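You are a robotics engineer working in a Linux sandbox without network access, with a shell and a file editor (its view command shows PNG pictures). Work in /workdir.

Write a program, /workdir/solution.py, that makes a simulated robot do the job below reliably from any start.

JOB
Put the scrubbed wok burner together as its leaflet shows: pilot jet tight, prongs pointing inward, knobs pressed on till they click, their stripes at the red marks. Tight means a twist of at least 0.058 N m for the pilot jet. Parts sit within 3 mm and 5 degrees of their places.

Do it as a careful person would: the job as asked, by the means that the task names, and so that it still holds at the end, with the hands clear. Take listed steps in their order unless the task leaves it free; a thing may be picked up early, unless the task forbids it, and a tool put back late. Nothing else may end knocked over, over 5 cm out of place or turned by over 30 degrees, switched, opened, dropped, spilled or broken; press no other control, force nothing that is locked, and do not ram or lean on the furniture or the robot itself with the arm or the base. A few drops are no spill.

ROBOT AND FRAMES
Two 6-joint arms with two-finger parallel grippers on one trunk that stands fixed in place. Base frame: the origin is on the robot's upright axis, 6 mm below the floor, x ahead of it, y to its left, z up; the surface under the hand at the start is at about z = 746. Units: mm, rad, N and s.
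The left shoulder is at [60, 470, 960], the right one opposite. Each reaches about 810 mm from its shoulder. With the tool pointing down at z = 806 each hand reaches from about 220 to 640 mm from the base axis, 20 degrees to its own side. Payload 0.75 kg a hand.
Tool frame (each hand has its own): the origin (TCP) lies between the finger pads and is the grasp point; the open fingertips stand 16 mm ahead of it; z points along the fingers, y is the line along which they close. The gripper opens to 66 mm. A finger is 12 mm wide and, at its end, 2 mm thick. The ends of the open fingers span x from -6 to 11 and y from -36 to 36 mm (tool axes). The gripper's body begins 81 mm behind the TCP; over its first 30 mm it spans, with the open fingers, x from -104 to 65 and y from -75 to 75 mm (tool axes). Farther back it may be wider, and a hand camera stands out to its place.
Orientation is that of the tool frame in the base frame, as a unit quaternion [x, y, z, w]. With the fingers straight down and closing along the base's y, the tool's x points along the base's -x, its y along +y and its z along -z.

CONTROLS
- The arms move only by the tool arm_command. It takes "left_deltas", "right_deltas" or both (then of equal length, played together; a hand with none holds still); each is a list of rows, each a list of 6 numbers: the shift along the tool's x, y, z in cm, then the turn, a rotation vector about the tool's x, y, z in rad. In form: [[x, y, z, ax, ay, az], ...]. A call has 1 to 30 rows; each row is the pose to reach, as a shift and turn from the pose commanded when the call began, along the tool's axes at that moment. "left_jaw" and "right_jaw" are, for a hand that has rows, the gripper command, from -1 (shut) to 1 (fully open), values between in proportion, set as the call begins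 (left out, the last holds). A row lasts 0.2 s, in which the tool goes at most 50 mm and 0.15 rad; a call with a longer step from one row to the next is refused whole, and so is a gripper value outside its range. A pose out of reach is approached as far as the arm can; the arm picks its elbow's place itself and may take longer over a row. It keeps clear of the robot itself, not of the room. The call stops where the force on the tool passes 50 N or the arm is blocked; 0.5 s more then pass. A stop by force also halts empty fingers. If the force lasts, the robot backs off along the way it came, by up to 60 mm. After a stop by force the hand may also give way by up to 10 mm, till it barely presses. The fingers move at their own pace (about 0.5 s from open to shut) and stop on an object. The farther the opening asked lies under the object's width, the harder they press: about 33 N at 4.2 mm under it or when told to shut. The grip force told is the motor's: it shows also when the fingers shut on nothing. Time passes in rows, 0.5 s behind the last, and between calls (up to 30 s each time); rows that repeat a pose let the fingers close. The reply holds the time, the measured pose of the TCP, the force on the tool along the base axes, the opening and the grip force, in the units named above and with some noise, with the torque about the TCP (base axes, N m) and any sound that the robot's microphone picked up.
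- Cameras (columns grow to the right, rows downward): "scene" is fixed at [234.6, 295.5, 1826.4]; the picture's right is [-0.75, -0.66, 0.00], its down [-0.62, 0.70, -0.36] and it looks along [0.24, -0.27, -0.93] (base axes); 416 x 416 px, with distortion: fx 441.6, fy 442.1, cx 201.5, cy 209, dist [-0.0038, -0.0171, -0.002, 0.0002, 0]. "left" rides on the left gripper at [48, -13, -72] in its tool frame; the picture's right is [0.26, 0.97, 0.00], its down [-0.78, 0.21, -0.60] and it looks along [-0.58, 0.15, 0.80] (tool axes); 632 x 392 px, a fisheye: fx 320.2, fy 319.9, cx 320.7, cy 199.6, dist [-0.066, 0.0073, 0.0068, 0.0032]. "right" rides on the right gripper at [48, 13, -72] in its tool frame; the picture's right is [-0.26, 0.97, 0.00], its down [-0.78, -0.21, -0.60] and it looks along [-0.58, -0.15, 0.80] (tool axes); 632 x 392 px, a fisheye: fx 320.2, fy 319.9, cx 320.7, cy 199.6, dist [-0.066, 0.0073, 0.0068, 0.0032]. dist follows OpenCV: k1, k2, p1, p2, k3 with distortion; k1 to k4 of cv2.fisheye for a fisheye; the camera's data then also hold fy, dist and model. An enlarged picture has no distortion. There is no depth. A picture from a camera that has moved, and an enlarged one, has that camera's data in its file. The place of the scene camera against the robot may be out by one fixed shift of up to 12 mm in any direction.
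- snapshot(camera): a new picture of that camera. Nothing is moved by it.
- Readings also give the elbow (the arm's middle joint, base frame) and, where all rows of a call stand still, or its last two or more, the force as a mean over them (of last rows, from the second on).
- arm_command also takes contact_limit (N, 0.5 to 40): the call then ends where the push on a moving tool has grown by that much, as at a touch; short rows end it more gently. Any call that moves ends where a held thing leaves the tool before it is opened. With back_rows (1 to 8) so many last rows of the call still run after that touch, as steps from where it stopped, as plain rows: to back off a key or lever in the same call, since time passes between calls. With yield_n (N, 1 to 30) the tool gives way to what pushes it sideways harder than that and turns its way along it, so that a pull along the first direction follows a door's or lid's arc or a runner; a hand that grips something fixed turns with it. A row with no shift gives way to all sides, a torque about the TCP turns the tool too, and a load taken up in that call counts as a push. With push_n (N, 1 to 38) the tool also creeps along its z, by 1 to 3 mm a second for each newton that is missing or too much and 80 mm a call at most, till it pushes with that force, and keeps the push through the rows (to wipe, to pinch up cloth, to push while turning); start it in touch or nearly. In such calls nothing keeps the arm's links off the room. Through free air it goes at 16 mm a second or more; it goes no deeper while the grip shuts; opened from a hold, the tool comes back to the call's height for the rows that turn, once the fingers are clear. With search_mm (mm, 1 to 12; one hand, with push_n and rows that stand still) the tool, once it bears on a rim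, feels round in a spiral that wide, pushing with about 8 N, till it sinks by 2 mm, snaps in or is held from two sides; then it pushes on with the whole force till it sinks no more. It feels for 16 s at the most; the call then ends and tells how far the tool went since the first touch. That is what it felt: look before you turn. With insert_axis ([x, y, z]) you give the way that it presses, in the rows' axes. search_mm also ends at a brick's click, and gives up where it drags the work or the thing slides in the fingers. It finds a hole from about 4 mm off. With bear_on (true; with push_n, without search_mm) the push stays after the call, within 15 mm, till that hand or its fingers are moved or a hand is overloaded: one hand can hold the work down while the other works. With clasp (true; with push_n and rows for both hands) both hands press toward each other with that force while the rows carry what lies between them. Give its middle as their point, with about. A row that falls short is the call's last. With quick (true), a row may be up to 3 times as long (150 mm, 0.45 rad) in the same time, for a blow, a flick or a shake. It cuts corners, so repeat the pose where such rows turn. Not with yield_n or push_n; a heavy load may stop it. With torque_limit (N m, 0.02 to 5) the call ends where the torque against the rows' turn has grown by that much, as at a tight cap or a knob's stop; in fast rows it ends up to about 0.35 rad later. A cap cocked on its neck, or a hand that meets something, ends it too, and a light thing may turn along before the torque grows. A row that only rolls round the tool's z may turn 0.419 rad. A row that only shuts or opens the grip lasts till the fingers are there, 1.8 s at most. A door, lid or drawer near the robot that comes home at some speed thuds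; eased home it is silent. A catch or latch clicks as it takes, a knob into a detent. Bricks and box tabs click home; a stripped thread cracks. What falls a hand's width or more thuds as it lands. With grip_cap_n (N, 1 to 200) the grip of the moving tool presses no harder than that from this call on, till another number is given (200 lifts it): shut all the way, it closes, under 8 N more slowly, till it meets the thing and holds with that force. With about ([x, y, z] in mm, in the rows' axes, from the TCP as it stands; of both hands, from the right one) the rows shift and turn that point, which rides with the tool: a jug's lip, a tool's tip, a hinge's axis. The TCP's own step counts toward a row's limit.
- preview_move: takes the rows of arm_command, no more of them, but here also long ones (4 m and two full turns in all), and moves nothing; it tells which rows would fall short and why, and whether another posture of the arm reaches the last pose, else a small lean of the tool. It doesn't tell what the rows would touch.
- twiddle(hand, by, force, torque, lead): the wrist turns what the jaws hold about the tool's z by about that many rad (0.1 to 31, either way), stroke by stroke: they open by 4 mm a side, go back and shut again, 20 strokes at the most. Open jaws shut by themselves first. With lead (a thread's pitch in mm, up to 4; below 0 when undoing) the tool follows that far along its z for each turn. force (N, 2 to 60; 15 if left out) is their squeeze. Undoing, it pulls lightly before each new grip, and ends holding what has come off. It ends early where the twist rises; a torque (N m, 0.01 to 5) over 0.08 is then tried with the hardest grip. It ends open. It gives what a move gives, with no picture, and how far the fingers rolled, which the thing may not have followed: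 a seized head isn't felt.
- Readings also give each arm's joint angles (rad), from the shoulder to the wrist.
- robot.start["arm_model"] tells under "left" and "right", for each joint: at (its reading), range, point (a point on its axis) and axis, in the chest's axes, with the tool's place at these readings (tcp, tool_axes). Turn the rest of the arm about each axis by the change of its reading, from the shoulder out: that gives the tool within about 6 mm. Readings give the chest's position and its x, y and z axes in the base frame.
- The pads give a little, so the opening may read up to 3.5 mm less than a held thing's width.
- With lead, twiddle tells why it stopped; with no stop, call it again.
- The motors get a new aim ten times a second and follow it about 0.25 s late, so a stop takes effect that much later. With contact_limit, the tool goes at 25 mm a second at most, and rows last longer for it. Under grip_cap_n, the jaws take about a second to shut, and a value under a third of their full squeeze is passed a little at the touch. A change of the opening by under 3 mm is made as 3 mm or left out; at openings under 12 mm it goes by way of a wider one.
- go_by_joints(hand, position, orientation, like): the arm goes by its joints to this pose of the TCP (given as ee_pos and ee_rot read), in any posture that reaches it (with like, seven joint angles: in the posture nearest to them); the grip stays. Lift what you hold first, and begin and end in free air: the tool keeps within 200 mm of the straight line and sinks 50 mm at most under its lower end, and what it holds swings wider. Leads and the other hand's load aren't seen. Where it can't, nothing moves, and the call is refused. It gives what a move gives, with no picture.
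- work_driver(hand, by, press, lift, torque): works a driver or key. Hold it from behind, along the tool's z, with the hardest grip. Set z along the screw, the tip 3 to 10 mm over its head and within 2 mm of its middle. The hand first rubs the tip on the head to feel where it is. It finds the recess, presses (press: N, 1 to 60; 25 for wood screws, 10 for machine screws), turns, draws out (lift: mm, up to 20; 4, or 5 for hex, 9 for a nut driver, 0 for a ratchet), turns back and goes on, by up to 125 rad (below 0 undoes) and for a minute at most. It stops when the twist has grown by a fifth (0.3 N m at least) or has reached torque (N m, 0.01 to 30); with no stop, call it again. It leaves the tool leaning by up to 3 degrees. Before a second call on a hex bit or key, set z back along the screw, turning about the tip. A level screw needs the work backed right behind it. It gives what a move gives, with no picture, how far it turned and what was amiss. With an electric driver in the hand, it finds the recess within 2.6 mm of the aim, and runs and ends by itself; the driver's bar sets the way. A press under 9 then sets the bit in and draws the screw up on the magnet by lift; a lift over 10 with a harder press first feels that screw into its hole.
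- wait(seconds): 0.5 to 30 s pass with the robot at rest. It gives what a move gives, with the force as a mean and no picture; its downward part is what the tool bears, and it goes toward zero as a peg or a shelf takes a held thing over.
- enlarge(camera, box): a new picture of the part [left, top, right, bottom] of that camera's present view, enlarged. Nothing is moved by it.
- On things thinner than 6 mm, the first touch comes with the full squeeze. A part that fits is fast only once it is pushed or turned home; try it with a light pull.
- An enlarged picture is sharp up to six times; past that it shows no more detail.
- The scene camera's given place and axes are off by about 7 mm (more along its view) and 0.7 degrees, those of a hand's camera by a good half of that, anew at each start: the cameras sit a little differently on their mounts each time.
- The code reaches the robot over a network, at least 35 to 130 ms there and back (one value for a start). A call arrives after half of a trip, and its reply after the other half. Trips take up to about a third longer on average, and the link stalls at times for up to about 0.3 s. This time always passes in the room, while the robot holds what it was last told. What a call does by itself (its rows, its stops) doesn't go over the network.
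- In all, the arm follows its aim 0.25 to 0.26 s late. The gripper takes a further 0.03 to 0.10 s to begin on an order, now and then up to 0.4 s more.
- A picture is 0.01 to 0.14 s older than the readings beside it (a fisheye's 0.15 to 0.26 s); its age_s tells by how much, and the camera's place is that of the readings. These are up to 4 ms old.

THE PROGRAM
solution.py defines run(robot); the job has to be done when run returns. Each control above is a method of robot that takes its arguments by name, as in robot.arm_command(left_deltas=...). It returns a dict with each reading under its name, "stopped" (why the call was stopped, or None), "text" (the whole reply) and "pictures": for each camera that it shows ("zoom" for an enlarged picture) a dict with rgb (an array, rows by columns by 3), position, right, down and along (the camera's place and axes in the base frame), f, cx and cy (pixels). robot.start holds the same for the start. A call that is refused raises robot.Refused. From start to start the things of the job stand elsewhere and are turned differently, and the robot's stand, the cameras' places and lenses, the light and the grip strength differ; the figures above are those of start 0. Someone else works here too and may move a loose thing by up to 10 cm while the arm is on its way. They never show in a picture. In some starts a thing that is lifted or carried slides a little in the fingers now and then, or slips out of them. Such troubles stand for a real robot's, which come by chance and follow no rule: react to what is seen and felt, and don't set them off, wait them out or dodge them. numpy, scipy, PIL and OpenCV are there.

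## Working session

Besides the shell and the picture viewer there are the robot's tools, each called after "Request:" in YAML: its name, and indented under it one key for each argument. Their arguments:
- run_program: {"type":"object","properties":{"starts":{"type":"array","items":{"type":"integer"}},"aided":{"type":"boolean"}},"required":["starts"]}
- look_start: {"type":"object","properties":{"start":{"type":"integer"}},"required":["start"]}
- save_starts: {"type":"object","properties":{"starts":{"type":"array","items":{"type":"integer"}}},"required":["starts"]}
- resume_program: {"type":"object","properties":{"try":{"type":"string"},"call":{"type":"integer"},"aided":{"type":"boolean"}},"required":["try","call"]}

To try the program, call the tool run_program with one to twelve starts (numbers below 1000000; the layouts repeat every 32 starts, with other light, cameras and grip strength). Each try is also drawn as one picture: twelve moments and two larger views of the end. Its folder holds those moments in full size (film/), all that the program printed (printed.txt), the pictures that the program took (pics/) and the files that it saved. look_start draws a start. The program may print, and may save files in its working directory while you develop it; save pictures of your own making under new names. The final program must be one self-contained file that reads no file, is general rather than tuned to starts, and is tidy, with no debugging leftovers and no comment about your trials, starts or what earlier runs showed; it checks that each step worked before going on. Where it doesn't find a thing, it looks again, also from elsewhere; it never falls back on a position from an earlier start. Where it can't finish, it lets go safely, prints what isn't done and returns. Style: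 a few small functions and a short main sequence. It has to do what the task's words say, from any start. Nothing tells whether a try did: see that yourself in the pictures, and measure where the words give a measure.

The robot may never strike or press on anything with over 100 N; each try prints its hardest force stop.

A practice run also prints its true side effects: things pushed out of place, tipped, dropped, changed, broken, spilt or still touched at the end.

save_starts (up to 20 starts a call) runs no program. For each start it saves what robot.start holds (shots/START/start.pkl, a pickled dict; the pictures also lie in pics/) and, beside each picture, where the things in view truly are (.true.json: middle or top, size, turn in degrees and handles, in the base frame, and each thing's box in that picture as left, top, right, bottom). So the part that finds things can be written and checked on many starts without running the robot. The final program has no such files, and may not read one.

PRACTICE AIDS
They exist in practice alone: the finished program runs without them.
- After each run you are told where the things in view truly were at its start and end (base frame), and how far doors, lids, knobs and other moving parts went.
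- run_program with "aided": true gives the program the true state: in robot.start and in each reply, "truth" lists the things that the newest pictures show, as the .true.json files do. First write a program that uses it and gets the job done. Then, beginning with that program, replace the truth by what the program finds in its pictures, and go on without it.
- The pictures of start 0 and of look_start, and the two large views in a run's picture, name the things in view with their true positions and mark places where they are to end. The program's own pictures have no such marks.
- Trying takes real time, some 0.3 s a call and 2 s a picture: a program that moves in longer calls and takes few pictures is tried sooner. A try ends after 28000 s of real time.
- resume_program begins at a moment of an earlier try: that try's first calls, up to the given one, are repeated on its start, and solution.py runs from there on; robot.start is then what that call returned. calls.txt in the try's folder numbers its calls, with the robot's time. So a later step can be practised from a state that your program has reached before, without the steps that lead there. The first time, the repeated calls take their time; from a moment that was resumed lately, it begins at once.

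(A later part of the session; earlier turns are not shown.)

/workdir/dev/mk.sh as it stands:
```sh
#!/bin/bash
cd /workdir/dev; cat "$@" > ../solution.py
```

View /workdir/tmp/m.png

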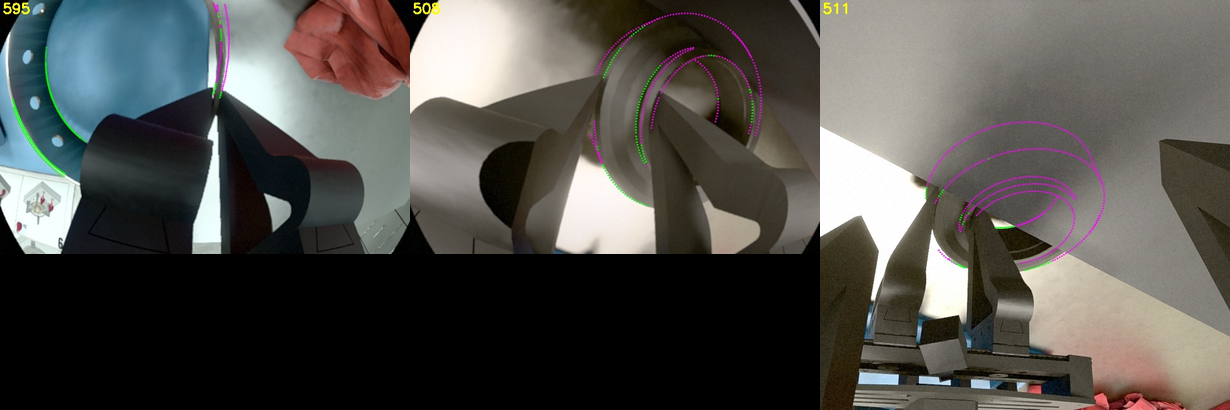

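```bash
cd /workdir; wc -l src/*.py; cat src/mk.sh
```

```text
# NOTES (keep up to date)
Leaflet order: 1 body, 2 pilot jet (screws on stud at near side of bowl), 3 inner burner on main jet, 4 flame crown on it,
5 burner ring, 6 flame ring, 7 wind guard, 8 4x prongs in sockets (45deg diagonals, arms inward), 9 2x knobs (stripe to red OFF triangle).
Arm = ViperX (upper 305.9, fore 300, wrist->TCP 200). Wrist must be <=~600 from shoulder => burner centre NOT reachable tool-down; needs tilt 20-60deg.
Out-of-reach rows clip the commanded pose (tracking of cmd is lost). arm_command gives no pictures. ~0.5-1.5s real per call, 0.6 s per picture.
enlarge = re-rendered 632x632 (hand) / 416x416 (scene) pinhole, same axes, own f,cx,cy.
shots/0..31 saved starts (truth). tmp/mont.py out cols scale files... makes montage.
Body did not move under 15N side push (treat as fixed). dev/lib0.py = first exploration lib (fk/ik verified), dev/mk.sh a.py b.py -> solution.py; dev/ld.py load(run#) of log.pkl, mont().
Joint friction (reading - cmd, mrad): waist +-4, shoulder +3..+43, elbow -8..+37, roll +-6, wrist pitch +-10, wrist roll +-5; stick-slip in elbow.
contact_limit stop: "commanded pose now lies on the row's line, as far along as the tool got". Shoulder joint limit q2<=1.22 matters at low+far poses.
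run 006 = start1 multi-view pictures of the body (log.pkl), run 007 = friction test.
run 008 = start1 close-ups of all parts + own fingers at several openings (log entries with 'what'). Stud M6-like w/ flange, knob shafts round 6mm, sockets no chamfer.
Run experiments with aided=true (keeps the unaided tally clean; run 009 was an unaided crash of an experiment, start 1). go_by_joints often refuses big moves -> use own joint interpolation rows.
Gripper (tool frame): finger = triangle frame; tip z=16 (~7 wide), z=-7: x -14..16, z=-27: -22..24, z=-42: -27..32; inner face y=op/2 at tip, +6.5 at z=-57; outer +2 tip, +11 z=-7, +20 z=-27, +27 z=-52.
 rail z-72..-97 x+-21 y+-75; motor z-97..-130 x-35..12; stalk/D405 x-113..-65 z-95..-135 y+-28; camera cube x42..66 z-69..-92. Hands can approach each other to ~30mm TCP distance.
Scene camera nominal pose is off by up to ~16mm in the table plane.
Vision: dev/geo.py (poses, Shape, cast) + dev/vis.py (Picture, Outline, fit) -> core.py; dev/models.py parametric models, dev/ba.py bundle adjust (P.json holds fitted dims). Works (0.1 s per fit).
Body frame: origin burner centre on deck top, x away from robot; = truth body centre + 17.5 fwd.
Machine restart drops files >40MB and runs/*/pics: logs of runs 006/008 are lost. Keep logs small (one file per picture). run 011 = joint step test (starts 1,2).
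   161 src/1geo.py
   106 src/2parts.py
   152 src/3vis.py
    49 src/4kin.py
   236 src/5arm.py
   131 src/6see.py
   187 src/7plan.py
   243 src/8bench.py
   364 src/9act.py
   111 src/dbg.py
     6 src/full.py
    23 src/x1.py
    11 src/x10.py
     4 src/x11.py
    27 src/x12.py
     2 src/x13.py
     8 src/x14.py
    13 src/x15.py
     4 src/x2.py
    32 src/x3.py
    11 src/x4.py
     9 src/x5.py
    22 src/x6.py
    10 src/x7.py
    26 src/x8.py
     6 src/x9.py
  1954 total
#!/bin/bash
cd /workdir/src
cat 1geo.py 2parts.py 3vis.py 4kin.py 5arm.py 6see.py 7plan.py 8bench.py $(ls 9*.py 2>/dev/null) > /tmp/core.py
cat /tmp/core.py "$@" > ../solution.py
```

```bash
cd /workdir; cat src/9act.py
```

```text
# ---------------------------------------------------------------- handling a part

def hover(bench, tool, opening, move=None):
    """The pose over a tool pose at which the hand, and what it carries in a move, is above the things around."""
    points = hand_cloud(opening)
    if move:
        points = np.r_[points, apply(inv(move.hold), move.part.kind.shape.cloud(5))]
    return shift(z=bench.terrain(move and move.part).headroom(tool, points, 12)) @ tool


def misfit(part, seat):
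    """How far a part is beside and above a seat (mm), and how much it is tilted and turned (degrees)."""
    T, off = inv(seat) @ part.pose, (part.pose - seat)[:3, 3]
    return np.array([norm(off[:2]), off[2], np.arccos(min(T[2, 2], 1)) / DEG, 0 if part.kind.round else abs(np.arctan2(T[1, 0], T[0, 0])) / DEG])


def sight(bench, move, slide, helped, seat):
    """The score and pose of a held part that may have slid by so many mm; the other hand's camera helps if need be."""
    arm, part = move.arm, move.part
    part.pose, lever = arm.pose() @ inv(move.hold), np.kron(np.eye(2), arm.pose()[:3, :3])
    lever[:3, 3:] = np.cross(lever[3:, 3:], part.middle() - apply(arm.pose(), arm.PAD), axis=0)
    part.spread = lever @ blur(slide, slide / 25) @ lever.T
    score = bench.observe(arm, part, seat)
    if helped or not score > .5:
        part.spread = part.spread + lever @ blur((slide, 0, slide), (0, slide / 25, 0)) @ lever.T
        if bench.watch(move.other, part):
            score = np.fmax(score, bench.observe(move.other, part, seat))
            if seat is None:
                bench.triangulate(part, arm.pose() @ inv(move.hold))
    return np.nan_to_num(score), part.pose


def gauge(bench, move, slide, helped=False, seat=None):
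    """Measures how a part sits in the hand; where it does not show as expected, it may have slid much farther."""
    arm, part = move.arm, move.part
    if arm.opening < .5:
        raise Mishap(f"the {part.kind.name} has slipped out")
    score, pose = sight(bench, move, slide, helped, seat)
    if score < .5 and (again := sight(bench, move, 6, helped, seat))[0] > score + .1:
        score, pose = again
    if score < .35:
        raise Mishap(f"the {part.kind.name} has slipped")
    part.pose, move.hold = pose, inv(pose) @ arm.pose()
    if not part.kind.round and norm(twist_of(inv(move.hold) @ move.grip["pose"])[3:]) > (20 if part.kind is PRONG else 45) * DEG:
        raise Mishap(f"the {part.kind.name} sits askew in the hand")


def runway(bench, move):
    """A step of 20 mm along the freest way by which a gripped part can be drawn inward until the shoulder can lift it."""
    arm, part, terrain = move.arm, move.part, bench.terrain(move.part)

    def bumps(step):
        way = np.array([shift(*k * step) for k in range(15)])
        way = way[:1 + overloaded(arm.solve(way @ arm.pose()), part.kind.weight, 10.3).sum()]
        return (terrain.gap(way @ part.pose, part.kind.shape.cloud(8), terrain.near) < -6).sum()
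    return min((apply(turn("z", a * DEG), [*20 * unit(arm.inward(arm.pose())), 0]) for a in (0, 12, -12, 24, -24, 36, -36, 48, -48)), key=bumps)


def lift(bench, move):
    """Raises a part over its neighbours; as long as the shoulder is too weak for that, the part is drawn inward."""
    arm, part, start, height = move.arm, move.part, move.arm.pose(), 0
    arm.held = part
    if part.kind.weight < 3 or part.middle()[2] > 0 or not overloaded(arm.angles, arm.load, 8.5):
        return arm.reach(hover(bench, shift(z=15) @ start, arm.opening, move))
    step = shift(*runway(bench, move))
    for _ in range(16):
        arm.heave(shift(z=min(height, 15)) @ start)
        before, height = height, (arm.pose() - start)[2, 3]
        if height > 22 and not overloaded(arm.angles, arm.load):
            break
        if height < before + 4 or height > 22:
            start = step @ start


def grasp(bench, arm, tool, grip, setback=0):
    """Lowers the open hand to a pose, or behind it and then on along the fingers, and shuts it."""
    start = tool @ shift(z=-setback)
    arm.reach(hover(bench, start, grip["opening"]), grip["opening"])
    arm.alight(start)
    for allowance in (1, 2):
        if (arm.pose() - start)[2, 3] < -2.2:
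            arm.reach(shift(z=10) @ start)
            arm.alight(shift(z=allowance) @ start)
    if (arm.pose() - start)[2, 3] > 6:
        raise Mishap("the fingers met something")
    if setback:
        arm.reach(tool)
    arm.jaws(0)
    if abs(arm.opening - grip["width"]) > 8 or arm.opening < .5:
        raise Mishap("the grip missed")


def pick(bench, move):
    """Grips a part, after a last look from close by, and from elsewhere if that shows it poorly."""
    arm, part = move.arm, move.part
    bench.travel(arm, hover(bench, part.pose @ move.hold, 66), opening=66)
    part.spread = part.spread + blur(1, .02)
    if bench.observe(arm, part) < .4:
        if not (bench.watch(arm, part, staying=False) and bench.observe(arm, part) > .45):
            part.pose = None
            raise Mishap(f"the {part.kind.name} is no longer there")
        bench.travel(arm, hover(bench, part.pose @ move.hold, 66))
    grasp(bench, arm, part.pose @ move.hold, move.grip, part.setback())
    move.hold = inv(part.pose) @ arm.pose()


def entered(part, seat):
    return (misfit(part, seat) < [4 + part.kind.drop / 2, part.kind.drop + part.kind.depth / 2, 20, 20]).all()


def insert(bench, move, offset, helped):
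    """Lines a held part up over its goal and lowers it; tells whether it went in."""
    arm, part, kind = move.arm, move.part, move.part.kind
    if misfit(part, move.goal)[1] < kind.depth + 6 + kind.drop:
        arm.reach(move.over(kind.depth + 18 + kind.drop))
    gauge(bench, move, 1.2, helped)
    if misfit(part, move.goal)[2:].max() > 1.5:
        arm.reach(move.over(misfit(part, move.goal)[1]))
    arm.tare()
    arm.lower(move.over(kind.drop or kind.depth + 2.5, *offset), move.foot())
    if not kind.drop and arm.feel(move.goal[2, 3] + kind.depth - 5, move.foot(), 4):
        arm.lower(move.over(-3), move.foot(), within=None, push=2.5)
    arm.ease()
    gauge(bench, move, 1.2, helped, move.goal if kind.round and not kind.drop and entered(part, move.goal) else None)
    return entered(part, shift(z=2.5 * (kind is CROWN)) @ move.goal)


def carry(bench, move):
    """Takes a gripped part to its goal."""
    arm, part, kind = move.arm, move.part, move.part.kind
    lift(bench, move)
    gauge(bench, move, 2)
    if move.last and kind.round:
        move.adapt(bench)
    bench.travel(arm, shift(z=20) @ hover(bench, move.over(0), arm.opening, move))
    gauge(bench, move, 1.5)
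    arm.reach(hover(bench, move.over(0), arm.opening, move))
    arm.clicks = 0
    if move.last or kind is PRONG:
        inward = {PRONG: 1.6, RING: .4, FLAME: 0}.get(kind, .8)
        offsets = np.array([(0, 0), (0, 0), (-.6, 0), (1.2, 0), (0, 1.5), (0, -1.5), (-1.8, 0)]) + [inward, 0]
        if not any(insert(bench, move, offset, k > 1 or kind is PRONG) for k, offset in enumerate(offsets)):
            raise Mishap(f"the {kind.name} does not go in")
    else:
        arm.alight(move.over(-10), within=None, push=2.5)


def settle(move):
    """Sets a gripped part straight in its seat; a knob is then pressed, harder and harder, until it clicks."""
    arm, part = move.arm, move.part
    _, above, *skew = misfit(part, move.goal)
    if max(skew) > 1.7 and not (part.kind.round and arm.held):
        arm.nudge(arm.solve(move.over(above)), rest=1)
        arm.alight(move.over(part.kind.drop - 2), point=move.foot(), within=None, push=2.5)
    if part.kind is KNOB and not part.fast:
        for force in range(6, 39, 4):
            if not arm.clicks and arm.support - arm.idle < 37:
                arm.press(move.foot(), force)
        part.fast = arm.clicks > 0
        arm.ease()


def let_go(bench, arm):
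    """Opens the fingers a little and raises them clear; the arm slackens first, unless a ring is to drop over its collar."""
    part, arm.held = arm.held, None
    dropping = part and part.kind.drop
    if not dropping:
        arm.follow(arm.angles, rest=0)
    arm.jaws(arm.opening + (6 if dropping else 10))
    if part and part.setback():
        arm.reach(arm.pose() @ shift(z=-part.setback()), arm.opening + 8)
    arm.reach(hover(bench, arm.pose(), arm.opening))


def perform(bench, move):
    """Makes a move. A part that is nearly there is only set straight, and one that can hardly be held is only drawn nearer."""
    arm, part = move.arm, move.part
    pick(bench, move)
    if entered(part, move.goal):
        arm.tare()
    elif move.grip["penalty"] > 10 and part.middle()[2] < 0:
        move.rest, move.last = shift(*arm.drag(3 * runway(bench, move))) @ part.pose, False
    else:
        carry(bench, move)
    if move.last or part.kind is PRONG:
        settle(move)
    part.pose, part.spread = move.rest, blur(1.5, .04)
    let_go(bench, arm)


def tighten(bench, part, seat):
    """Screws the pilot jet down with a light grip until it stops, and then with the hardest until that has twice slipped on it."""
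    arm, tools = strokes(bench, part, seat)
    bench.travel(arm, hover(bench, tools[0], 30), opening=30)
    arm.alight(tools[0])
    part.pose, stalls = seat, 0
    before = bench.facets(arm, part)
    for _ in range(45):
        path = arm.solve(tools)
        arm.follow(path[0], rest=0)
        arm.jaws(0, 200 if stalls else 10)
        if abs(arm.opening - 13) > 5:
            break
        arm.follow(*path[1:], pace=45)
        arm.jaws(30)
        arm.follow(*path[-2::-1], pace=45)
        now = bench.facets(arm, part)
        before, stalls = now, stalls + 1 if abs(np.angle(now / before)) < .5 else 0
        if stalls == 3:
            break
    part.fast = stalls == 3
    arm.jaws(30)
    arm.reach(hover(bench, arm.pose(), 30))


def draw_near(bench):
    """Slides the burner a little on its board, by a near socket, where a far socket is at the very end of the arms' reach."""
    for arm, socket, pull in zip(bench.arms, SOCKETS[:1:-1], pulls(bench)):
        if pull.any() and np.isfinite(costs := options([arm], SOCKET, socket, bench.terrain())[0]).any():
            grip = SOCKET.grips[costs.argmin()]
            bench.travel(arm, hover(bench, socket @ grip["pose"], 66), opening=66)
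            grasp(bench, arm, socket @ grip["pose"], grip)
            bench.restand(shift(*-arm.drag(pull)))
            let_go(bench, arm)
            bench.travel(arm, viewpoint(arm, DECK, 0, 15, 0, 270), opening=66)
            bench.keep_up(arm.snapshot(), bench.backdrop(), 0)


# ---------------------------------------------------------------- the job

STEPS = [(JET, STUD @ shift(z=4.5)), (INNER, ORIGIN), (CROWN, shift(z=32.8)), (RING, ORIGIN), (FLAME, shift(z=26)), (GUARD, ORIGIN),
         *[(PRONG, T) for T in SOCKETS], *[(KNOB, T @ shift(z=3.8)) for T in SHAFTS]]


def seated(part, seat):
    return (misfit(part, seat) < ([2.8, 3, 2.2, 4] if part.kind is PRONG else [3.2, 3, 3.2, 6])).all()


def inspect(bench, part, seat, choose=min):
    """Takes a close look, by choice with the nearer hand, at where a part is thought to be, and around there; tells whether it is found."""
    arm = choose(bench.arms, key=lambda arm: norm(arm.inward(part.pose)))
    for _ in range(2):
        rocking = np.r_[3 * part.pose[:3, 0], .06 * part.pose[:3, 1]] * (part.kind is PRONG)
        part.spread = part.spread + blur((2, 2, .5), .01) + np.outer(rocking, rocking)
        score = bench.observe(arm, part, seat) if bench.watch(arm, part) else np.nan
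        if (score < (.8 if part.fallen else .65) and not entered(part, seat) and bench.rethink(arm, part)) or score > .45:
            return True
        if not bench.find(part, arm, [arm.snapshot()], .58):
            break
    part.pose = None
    return False


def locate(bench, part, seat):
    """Makes sure where a part is: where it was last seen, else anywhere on the table, else about its seat."""
    for stage in range(5):
        if stage == 1:
            bench.survey()
        elif stage == 3:
            bench.scout()
        elif stage:
            part.pose, part.spread = seat, blur(5, .12)
        if part.pose is not None and inspect(bench, part, seat):
            return
    raise Mishap(f"the {part.kind.name} is not to be found")


def deliver(bench, part, seat):
    """Moves a part one stage toward its seat; tells whether it is then seen to be in it."""
    locate(bench, part, seat)
    if norm(misfit(part, seat)[:2]) < 15 and not seated(part, seat) and not inspect(bench, part, seat, max):
        locate(bench, part, seat)
    if seated(part, seat) and (part.fast or part.kind is JET):
        return True
    move = plan(bench, part, seat) or make_way(bench, part)
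    if not move:
        raise Mishap(f"the {part.kind.name} is out of reach")
    perform(bench, move)
    return bench.observe(move.arm, move.part, move.rest) > .45 and seated(part, seat) and part.kind is not PRONG


def set_aside(bench, arm):
    """Sets down what a hand holds: where it is, or from over the burner on a free patch of the table."""
    part, shape, terrain = arm.held, arm.held.kind.shape, bench.terrain(arm.held)
    if norm(part.middle()[:2]) < 150 + shape.radius and part.middle()[2] > 0:
        hanging = shift(*-part.middle()[:2], 10 - apply(part.pose, shape.cloud(5))[:, 2].min()) @ arm.pose()
        tools = np.concatenate([T @ spins(12) @ hanging for T in free_places(shape.radius, terrain) or [shift(-260)]])
        arm.follow(arm.raised(arm.angles, 50), pace=10)
        cost = strain(arm.solve(tools)) + np.minimum(terrain.crowding(tools, 66), 50) + norm(tools[:, :3, 3] - part.middle(), axis=1) / 200
        bench.travel(arm, shift(z=40) @ tools[cost.argmin()])
    part.spread = blur(4, .15)
    arm.alight(shift(z=TABLE_TOP - part.middle()[2]) @ arm.pose(), within=10, push=2.5)


def recover(bench):
    """Empties both hands and raises them clear."""
    for arm in bench.arms:
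        with suppress(Mishap):
            if arm.held:
                arm.held.fallen = True
                if arm.opening > 1.5:
                    set_aside(bench, arm)
        with suppress(Mishap):
            let_go(bench, arm)


def install(bench, kind, seat):
    """Puts a part in its seat, starting over after a mishap."""
    loose = [part for part in bench.parts if part.kind is kind and part.seat is None]
    easiest = cheapest(plan(bench, part, seat) for part in loose if part.pose is not None and len(loose) > 1)
    part = easiest.part if easiest else loose[0]
    for _ in range(14):
        try:
            draw_near(bench)
            if deliver(bench, part, seat):
                if kind is JET:
                    tighten(bench, part, seat)
                if part.fast:
                    part.seat = seat
                    return
        except Mishap:
            if sum(arm.stops for arm in bench.arms) > 3:
                raise
            recover(bench)
    raise Mishap(f"the {kind.name} cannot be put in")


def prepare(bench):
    for arm in bench.arms:
        arm.jump(np.array([-.6 * arm.side, 0, 1.75, 0, 1.39, 0]))
        arm.follow(np.array([1.2 * arm.side, -.35, 2.05, 0, 1.44, 0]), pace=45, opening=66)
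    bench.find_burner()
    bench.survey()
    for arm in bench.arms:
        bench.calibrate(arm)
        bench.park(arm)
    bench.scout()


def review(bench):
    """Looks once more at the loose parts on top, which a knock may have shifted, and sets them right."""
    for part in bench.parts[::-1]:
        if part.kind in (CROWN, FLAME, PRONG):
            seat, part.seat = part.seat, None
            install(bench, part.kind, seat)


def assemble(bench):
    prepare(bench)
    for kind, seat in STEPS:
        install(bench, kind, seat)
    review(bench)


def run(robot):
    bench = Bench(robot)
    try:
        assemble(bench)
    except (Mishap, robot.Refused) as trouble:
        recover(bench)
        print(f"Stopped because {trouble}. Not in place:", ", ".join(part.kind.name for part in bench.parts if part.seat is None))
    for arm in bench.arms:
        with suppress(Mishap):
            bench.park(arm, .6)
```

```bash
cd /workdir; cat src/4kin.py src/5arm.py
```

```text
# ---------------------------------------------------------------- the arms' geometry

UPPER_ARM, FOREARM, HAND, CROOK = 305.85, 300., 199.75, .196
LOWEST, HIGHEST = np.array([-2, -.9, .26, -2.95, .2, -2.95]), np.array([2, 1.2 + CROOK, 2.3, 2.95, 2.12, 2.95])


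def forward(q):
    """The tool's pose, seen from the shoulder, for the joint angles q."""
    a, b, c, d, e, f = np.moveaxis(np.asarray(q), -1, 0)
    return (turn("z", a) @ turn("y", b) @ shift(z=UPPER_ARM) @ turn("y", c) @ shift(z=FOREARM)
            @ turn("z", d) @ turn("y", e) @ turn("z", f) @ shift(z=HAND))


def backward(T, bend=.2):
    """The joint angles for tool poses seen from the shoulder; where they are out of reach the elbow keeps the least bend."""
    w = T[..., :3, 3] - HAND * T[..., :3, 2]
    waist = np.arctan2(w[..., 1], w[..., 0])
    elbow = np.arccos(np.clip(((w * w).sum(-1) - UPPER_ARM ** 2 - FOREARM ** 2) / (2 * UPPER_ARM * FOREARM), -1, np.cos(bend)))
    shoulder = np.arctan2(norm(w[..., :2], axis=-1), w[..., 2]) - np.arctan2(FOREARM * np.sin(elbow), UPPER_ARM + FOREARM * np.cos(elbow))
    M = turn("y", -shoulder - elbow) @ turn("z", -waist) @ T
    return np.stack([waist, shoulder, elbow, np.arctan2(M[..., 1, 2], M[..., 0, 2]), np.arccos(np.clip(M[..., 2, 2], -1, 1)),
                     np.arctan2(M[..., 2, 1], -M[..., 2, 0])], -1)


def sweep(a, b):
    """The length (mm) of an even move between two postures, at its fastest; a radian of the tool's turn counts as 320."""
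    T = forward(np.linspace(a, b, 9))
    steps = 8 * twist_of(inv(T[:-1]) @ T[1:]).reshape(8, 2, 3)
    return max((norm(steps, axis=2) * [1, 320]).max(), 200 * abs(b - a).max())


def moment(q, weight=0):
    """The moment (N m) about the shoulder of the arm and of a weight (N) in its hand."""
    b, c = q[..., 1], q[..., 2]
    return (15.8 * UPPER_ARM * np.sin(b) + 7.5 * FOREARM * np.sin(b + c) + (4 + weight) * norm(forward(q)[..., :2, 3], axis=-1)) / 1000


def overloaded(q, weight, limit=10.7):
    """Whether a weight is held so far out that the shoulder can still lower it, but no longer raise it."""
    return moment(q, weight) > limit


def strain(q):
    """How awkward postures are: infinite past the joints' limits, and growing toward them."""
    slack = np.minimum(q - LOWEST, HIGHEST - q)
    cost = (np.maximum(1 - slack / [.1, .12, .4, .2, .2, .2], 0) ** 2) @ [1, 3, 6, 2, 2, 2] + 6 * np.maximum(.8 - q[..., 4], 0) ** 2
    return np.where(slack.min(-1) > 0, cost, np.inf)


# ---------------------------------------------------------------- cameras and arms

class Mishap(Exception):
    """A step did not go as planned."""


class Camera:
    def __init__(self, robot, name, hands):
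        self.robot, self.name, self.hands = robot, name, hands
        self.lens = Picture(robot.start["pictures"][name])
        self.mount = self.lens.given

    def pose(self):
        return ORIGIN

    def eye(self):
        return self.pose() @ self.mount

    def picture(self, reply):
        return Picture(next(iter(reply["pictures"].values())), self.eye(), [m for hand in self.hands for m in hand.shapes()])

    def snapshot(self):
        return self.picture(self.robot.snapshot(camera=self.name))

    def zoom(self, point, radius):
        """An enlarged picture of a ball about a point."""
        self.lens.pose, size = self.eye(), self.lens.size
        half = np.clip(self.lens.focus[0] * radius / norm(point - self.eye()[:3, 3]), size[0] / 12, size[1] / 2 - 1)
        centre = np.clip(self.lens.project(point), half, size - half)
        return self.picture(self.robot.enlarge(camera=self.name, box=[int(v) for v in (*(centre - half), *(centre + half))]))

    def look(self, point):
        return self.zoom(point, 105) if norm(point - self.eye()[:3, 3]) > 165 else self.snapshot()


class Arm(Camera):
    """An arm with its camera. Its joints stick, so each is aimed past its goal by the play that friction leaves it."""
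    STIFFNESS = np.array([240, 240, 270, 60, 115, 40]) * 1000
    ERRORS = np.array([.03, .015, .015, .04, .03, .05, 25, 25, 15, .6, .6, 1, .007, .007, .005])
    PAD = np.array([3.6, 0, 12])

    def __init__(self, robot, name, hands):
        super().__init__(robot, name, hands)
        self.side = 1 if name == "left" else -1
        self.shoulder = self.base = shift(60, 470 * self.side, 960)
        self.errors, self.sightings, self.held, self.latest, self.clicks, self.stops = np.zeros(15), [], None, None, 0, 0
        self.note(robot.start)
        self.mount = self.bracket = inv(self.pose()) @ self.lens.given
        self.aim, self.way = self.angles, np.zeros(6)

    def note(self, reply):
        self.reply, self.opening = reply, reply[self.name + "_opening"]
        reading = shift(*reply[self.name + "_ee_pos"])
        reading[:3, :3] = Rotation.from_quat(reply[self.name + "_ee_rot"]).as_matrix()
        angles = backward(inv(self.shoulder) @ reading, 0)
        if self.held:
            self.held.pose = self.pose(angles) @ inv(self.pose()) @ self.held.pose
        self.angles = angles
        self.support = reply.get(self.name + "_mean force", reply[self.name + "_wrist_force"])[2]
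        self.clicks += any(sound in str(reply.get("heard")) for sound in ("snap", "click"))

    @property
    def load(self):
        return self.held.kind.weight if self.held else 0

    def pose(self, q=None, errors=None):
        errors = self.errors if errors is None else errors
        return shift(*errors[6:9]) @ self.base @ forward((self.angles if q is None else q) + errors[:6])

    def solve(self, T):
        return backward(inv(shift(*self.errors[6:9]) @ self.base) @ T) - self.errors[:6]

    def inward(self, T):
        """The level way from a pose to the shoulder."""
        return (self.base - T)[:2, 3] + self.errors[6:8]

    def raised(self, q, height):
        """A posture with the tool higher: by the elbow as far as the shoulder is overloaded, and else by the shoulder."""
        stretch = np.clip(height / FOREARM, 0, max(q[2] - .2, 0)) * overloaded(q, self.load)
        q, before = q + stretch * np.array([0, 0, -1, 0, np.cos(q[3]), 0]), forward(q)[2, 3]
        return q - max(before + height - forward(q)[2, 3], 0) / norm(forward(q)[:2, 3]) * np.eye(6)[1]

    def shapes(self):
        return [(shape, self.pose()) for shape in (fingertips(round(self.opening)), knuckles(round(self.opening)), PALM)]

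    def bulk(self, q):
        """Points on the hand and around the forearm."""
        forearm = self.base @ turn("z", q[0]) @ turn("y", q[1]) @ shift(z=UPPER_ARM) @ turn("y", q[2])
        return np.r_[apply(self.pose(q), hand_cloud(40)[::7]), apply(forearm, lathe([(45, z) for z in range(0, 331, 55)], 6)).reshape(-1, 3)]

    def calibrate(self, angles, eye, pivot, spread):
        """Refits the errors of the joints' zeros, the shoulder's place and the camera's mount, given where the camera was seen."""
        self.sightings.append((angles, shift(*-pivot), inv(eye) @ shift(*pivot), inv(np.linalg.cholesky(spread + blur(.4, .002)))))
        q, before, after, weights = map(np.array, zip(*self.sightings))

        def mount(errors):
            return about(self.PAD, motion(errors[9:])) @ self.bracket

        def misfit(errors):
            off = weights @ twist_of(before @ self.pose(q, errors) @ mount(errors) @ after)[..., None]
            return np.r_[off.ravel(), errors / self.ERRORS]
        self.errors = least_squares(misfit, self.errors, loss="soft_l1", x_scale=self.ERRORS).x
        self.mount = mount(self.errors)

    def jacobian(self, q, point):
        """How a point of the tool shifts, and the tool turns, with each joint."""
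        now, moved = self.pose(q) @ shift(*point), self.pose(q + 1e-5 * np.eye(6)) @ shift(*point)
        return np.c_[moved[:, :3, 3] - now[:3, 3], twist_of(moved @ inv(now))[:, 3:]].T / 1e-5

    def lead(self, q):
        """How far the joints must be aimed past a posture, for their friction and the weight of the arm and its load."""
        play = np.array([2.2, 1.75 * moment(q), 7, 3.2, 3.5, 1.7])
        return (self.way * play - [0, play[1] + 7, 9, 0, 0, 0]) / 1000 + self.load * self.jacobian(q, self.PAD)[2] / self.STIFFNESS

    def send(self, aims, opening=None, **options):
        """Plays one row for each set of joint aims."""
        if opening is not None:
            options[self.name + "_jaw"] = float(np.clip(opening / 33 - 1, -1, 1))
        for first in range(0, len(aims), 30):
            chunk = np.array(aims[first:first + 30])
            rows = twist_of(inv(forward(self.aim)) @ forward(chunk)) * np.repeat([.1, 1], 3)
            try:
                self.note(self.robot.arm_command(**{self.name + "_deltas": rows.tolist()}, **options))
            except self.robot.Refused as refusal:
                raise Mishap(f"the {self.name} arm refuses to move") from refusal
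            self.aim = chunk[-1]
            if self.reply["stopped"] or "out of reach" in self.reply["text"]:
                self.stops += bool(self.reply["stopped"]) and "left the tool" not in self.reply["stopped"]
                self.relax()
                raise Mishap(f"the {self.name} arm was stopped")

    def relax(self):
        """Makes the arm aim at where it is."""
        self.aim, self.way = self.angles, np.zeros(6)
        with suppress(self.robot.Refused):
            self.jump(self.angles + self.lead(self.angles))

    def jaws(self, opening, force=200):
        self.send([self.aim] * 3, opening, grip_cap_n=force)

    def jump(self, q):
        """Goes to joint angles by the robot's own means, which also tells what it is then aiming at."""
        T = self.shoulder @ forward(q)
        like = np.insert((q + [0, -CROOK, CROOK, 0, 0, 0]) * np.where([1, 0, 0, 1, 0, 1], -self.side, 1), 2, 0)
        self.note(self.robot.go_by_joints(hand=self.name, position=T[:3, 3].tolist(), like=like.tolist(),
                                          orientation=Rotation.from_matrix(T[:3, :3]).as_quat().tolist()))
        self.aim, self.way = q, np.zeros(6)

    def follow(self, *corners, pace=30, opening=None, rest=1, trim=0):
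        """Moves through sets of joint angles, by about pace mm a row; a loaded shoulder is raised no faster than it can follow."""
        last, aims = self.angles, [self.aim]
        for q in corners:
            self.way = np.where(abs(q - last) > 4e-4, np.sign(q - last), self.way)
            last, aim, rows = q, q + trim + self.lead(q), 2
            while rows > 1:
                climb = (aims[-1] - aim)[1] / max(.012 * (11 - moment(aims[-1], self.load)), .008) * (self.load > 1)
                rows = int(max(sweep(aims[-1], aim) / pace, climb)) + 1
                aims.append(aims[-1] + (aim - aims[-1]) / rows)
        self.send(aims[1:] + aims[-1:] * rest, opening)

    def nudge(self, *corners, rest=0):
        """Moves on by a little, keeping whatever lies between the joints and their aims."""
        self.follow(*corners, rest=rest, trim=self.aim - self.angles - self.lead(self.angles))

    def reach(self, T, opening=None):
        """Moves to a pose nearby, or as close as the length of the arm and the strength of its shoulder allow."""
        q = self.solve(T)
        stretch = max(self.angles[1] - q[1], 0) if overloaded(self.angles, self.load) else 0
        q += min(stretch, (q[2] - .2) / 2) * np.array([0, 1, -2, 0, 1, 0])
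        if abs(q - self.angles).max() > 1.5 or (q < LOWEST - .08).any() or (q > HIGHEST + [0, .02, 0, .08, .06, .08]).any():
            raise Mishap("out of reach")
        self.follow(q, pace=20, opening=opening)

    def heave(self, T):
        """Moves to a pose and pulls upward a little with the shoulder; aimed much higher than it can follow, it would only jam."""
        self.follow(q := self.solve(T), q - .04 * np.eye(6)[1], pace=18)

    def lower(self, goal, point=PAD, within=1.2, push=3.5):
        """Lowers a point of the tool onto its goal; tells whether it met something on the way.

        The waist and the wrist, which stick least, keep it within so many mm of the plumb line; with None it gives way sideways."""
        weights, reluctance = np.array([1, 1, 0, 25, 25, 25]), np.diag([150, 1e5, 1e5, 15, 15, 8])
        for _ in range(50):
            off = np.r_[apply(goal, point) - apply(self.pose(), point), twist_of(goal @ inv(self.pose()))[3:]]
            height, astray = -off[2], max(norm(off[:2]) - within, 0) if within else 0
            if height < .8 and not astray:
                break
            J = self.jacobian(self.angles, point)
            A = J * weights[:, None] * bool(within)
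            steer = np.linalg.solve(A.T @ A + reluctance ** 2, A.T @ (off * weights))
            step = min(height - 4 * astray, height / 3 + 1.5, 10 if within or height > 40 else 3) + J[2] @ steer
            self.nudge(self.solve(shift(z=-max(step, 0)) @ self.pose()) + steer)
            if self.support > self.idle + push:
                return True
        return False

    def feel(self, floor, point, push):
        """Lowers a point of the tool to a height while rocking at the waist; tells whether it got there.

        Where it lands on a rim the yielding arm rubs it outward, so that it scans a patch of some mm for the hole."""
        for _ in range(10):
            self.nudge(*[self.solve(shift(z=-.7 * k) @ self.pose()) + [swing * .002, 0, 0, 0, 0, 0] for k, swing in enumerate((1, -1, 1, -1, 0), 1)])
            if apply(self.pose(), point)[2] < floor or self.support > self.idle + push:
                break
        return apply(self.pose(), point)[2] < floor

    def press(self, point, force):
        """Presses a point of the tool straight down with so many newtons."""
        self.send([self.angles + self.trail - force * self.jacobian(self.angles, point)[2] / self.STIFFNESS] * 2)

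    def tare(self):
        """Sets shoulder and elbow going downward and notes the force that the free hand then feels, and how it trails its aim."""
        q = self.solve(shift(z=-1) @ self.pose())
        q[1:3] = np.maximum(q, self.angles + .0005)[1:3]
        self.nudge(q, rest=1)
        self.idle, self.trail, self.trend = self.support, self.aim - self.angles, self.way

    def alight(self, goal, **options):
        """Lowers the hand to a pose, or onto what it meets before."""
        self.tare()
        self.lower(goal, **options)
        self.ease()

    def drag(self, way):
        """Slides what the fingers grip sideways; returns how far they went."""
        before = self.pose()
        self.follow(self.solve(shift(*way) @ before), pace=6)
        self.nudge(self.solve(shift(*way) @ before))
        return (self.pose() - before)[:2, 3]

    def ease(self):
        """Stops pressing."""
        self.send([self.angles + self.trail + (self.aim - self.angles - self.trail) * k for k in (.66, .33, 0)])
        self.way = self.trend
```

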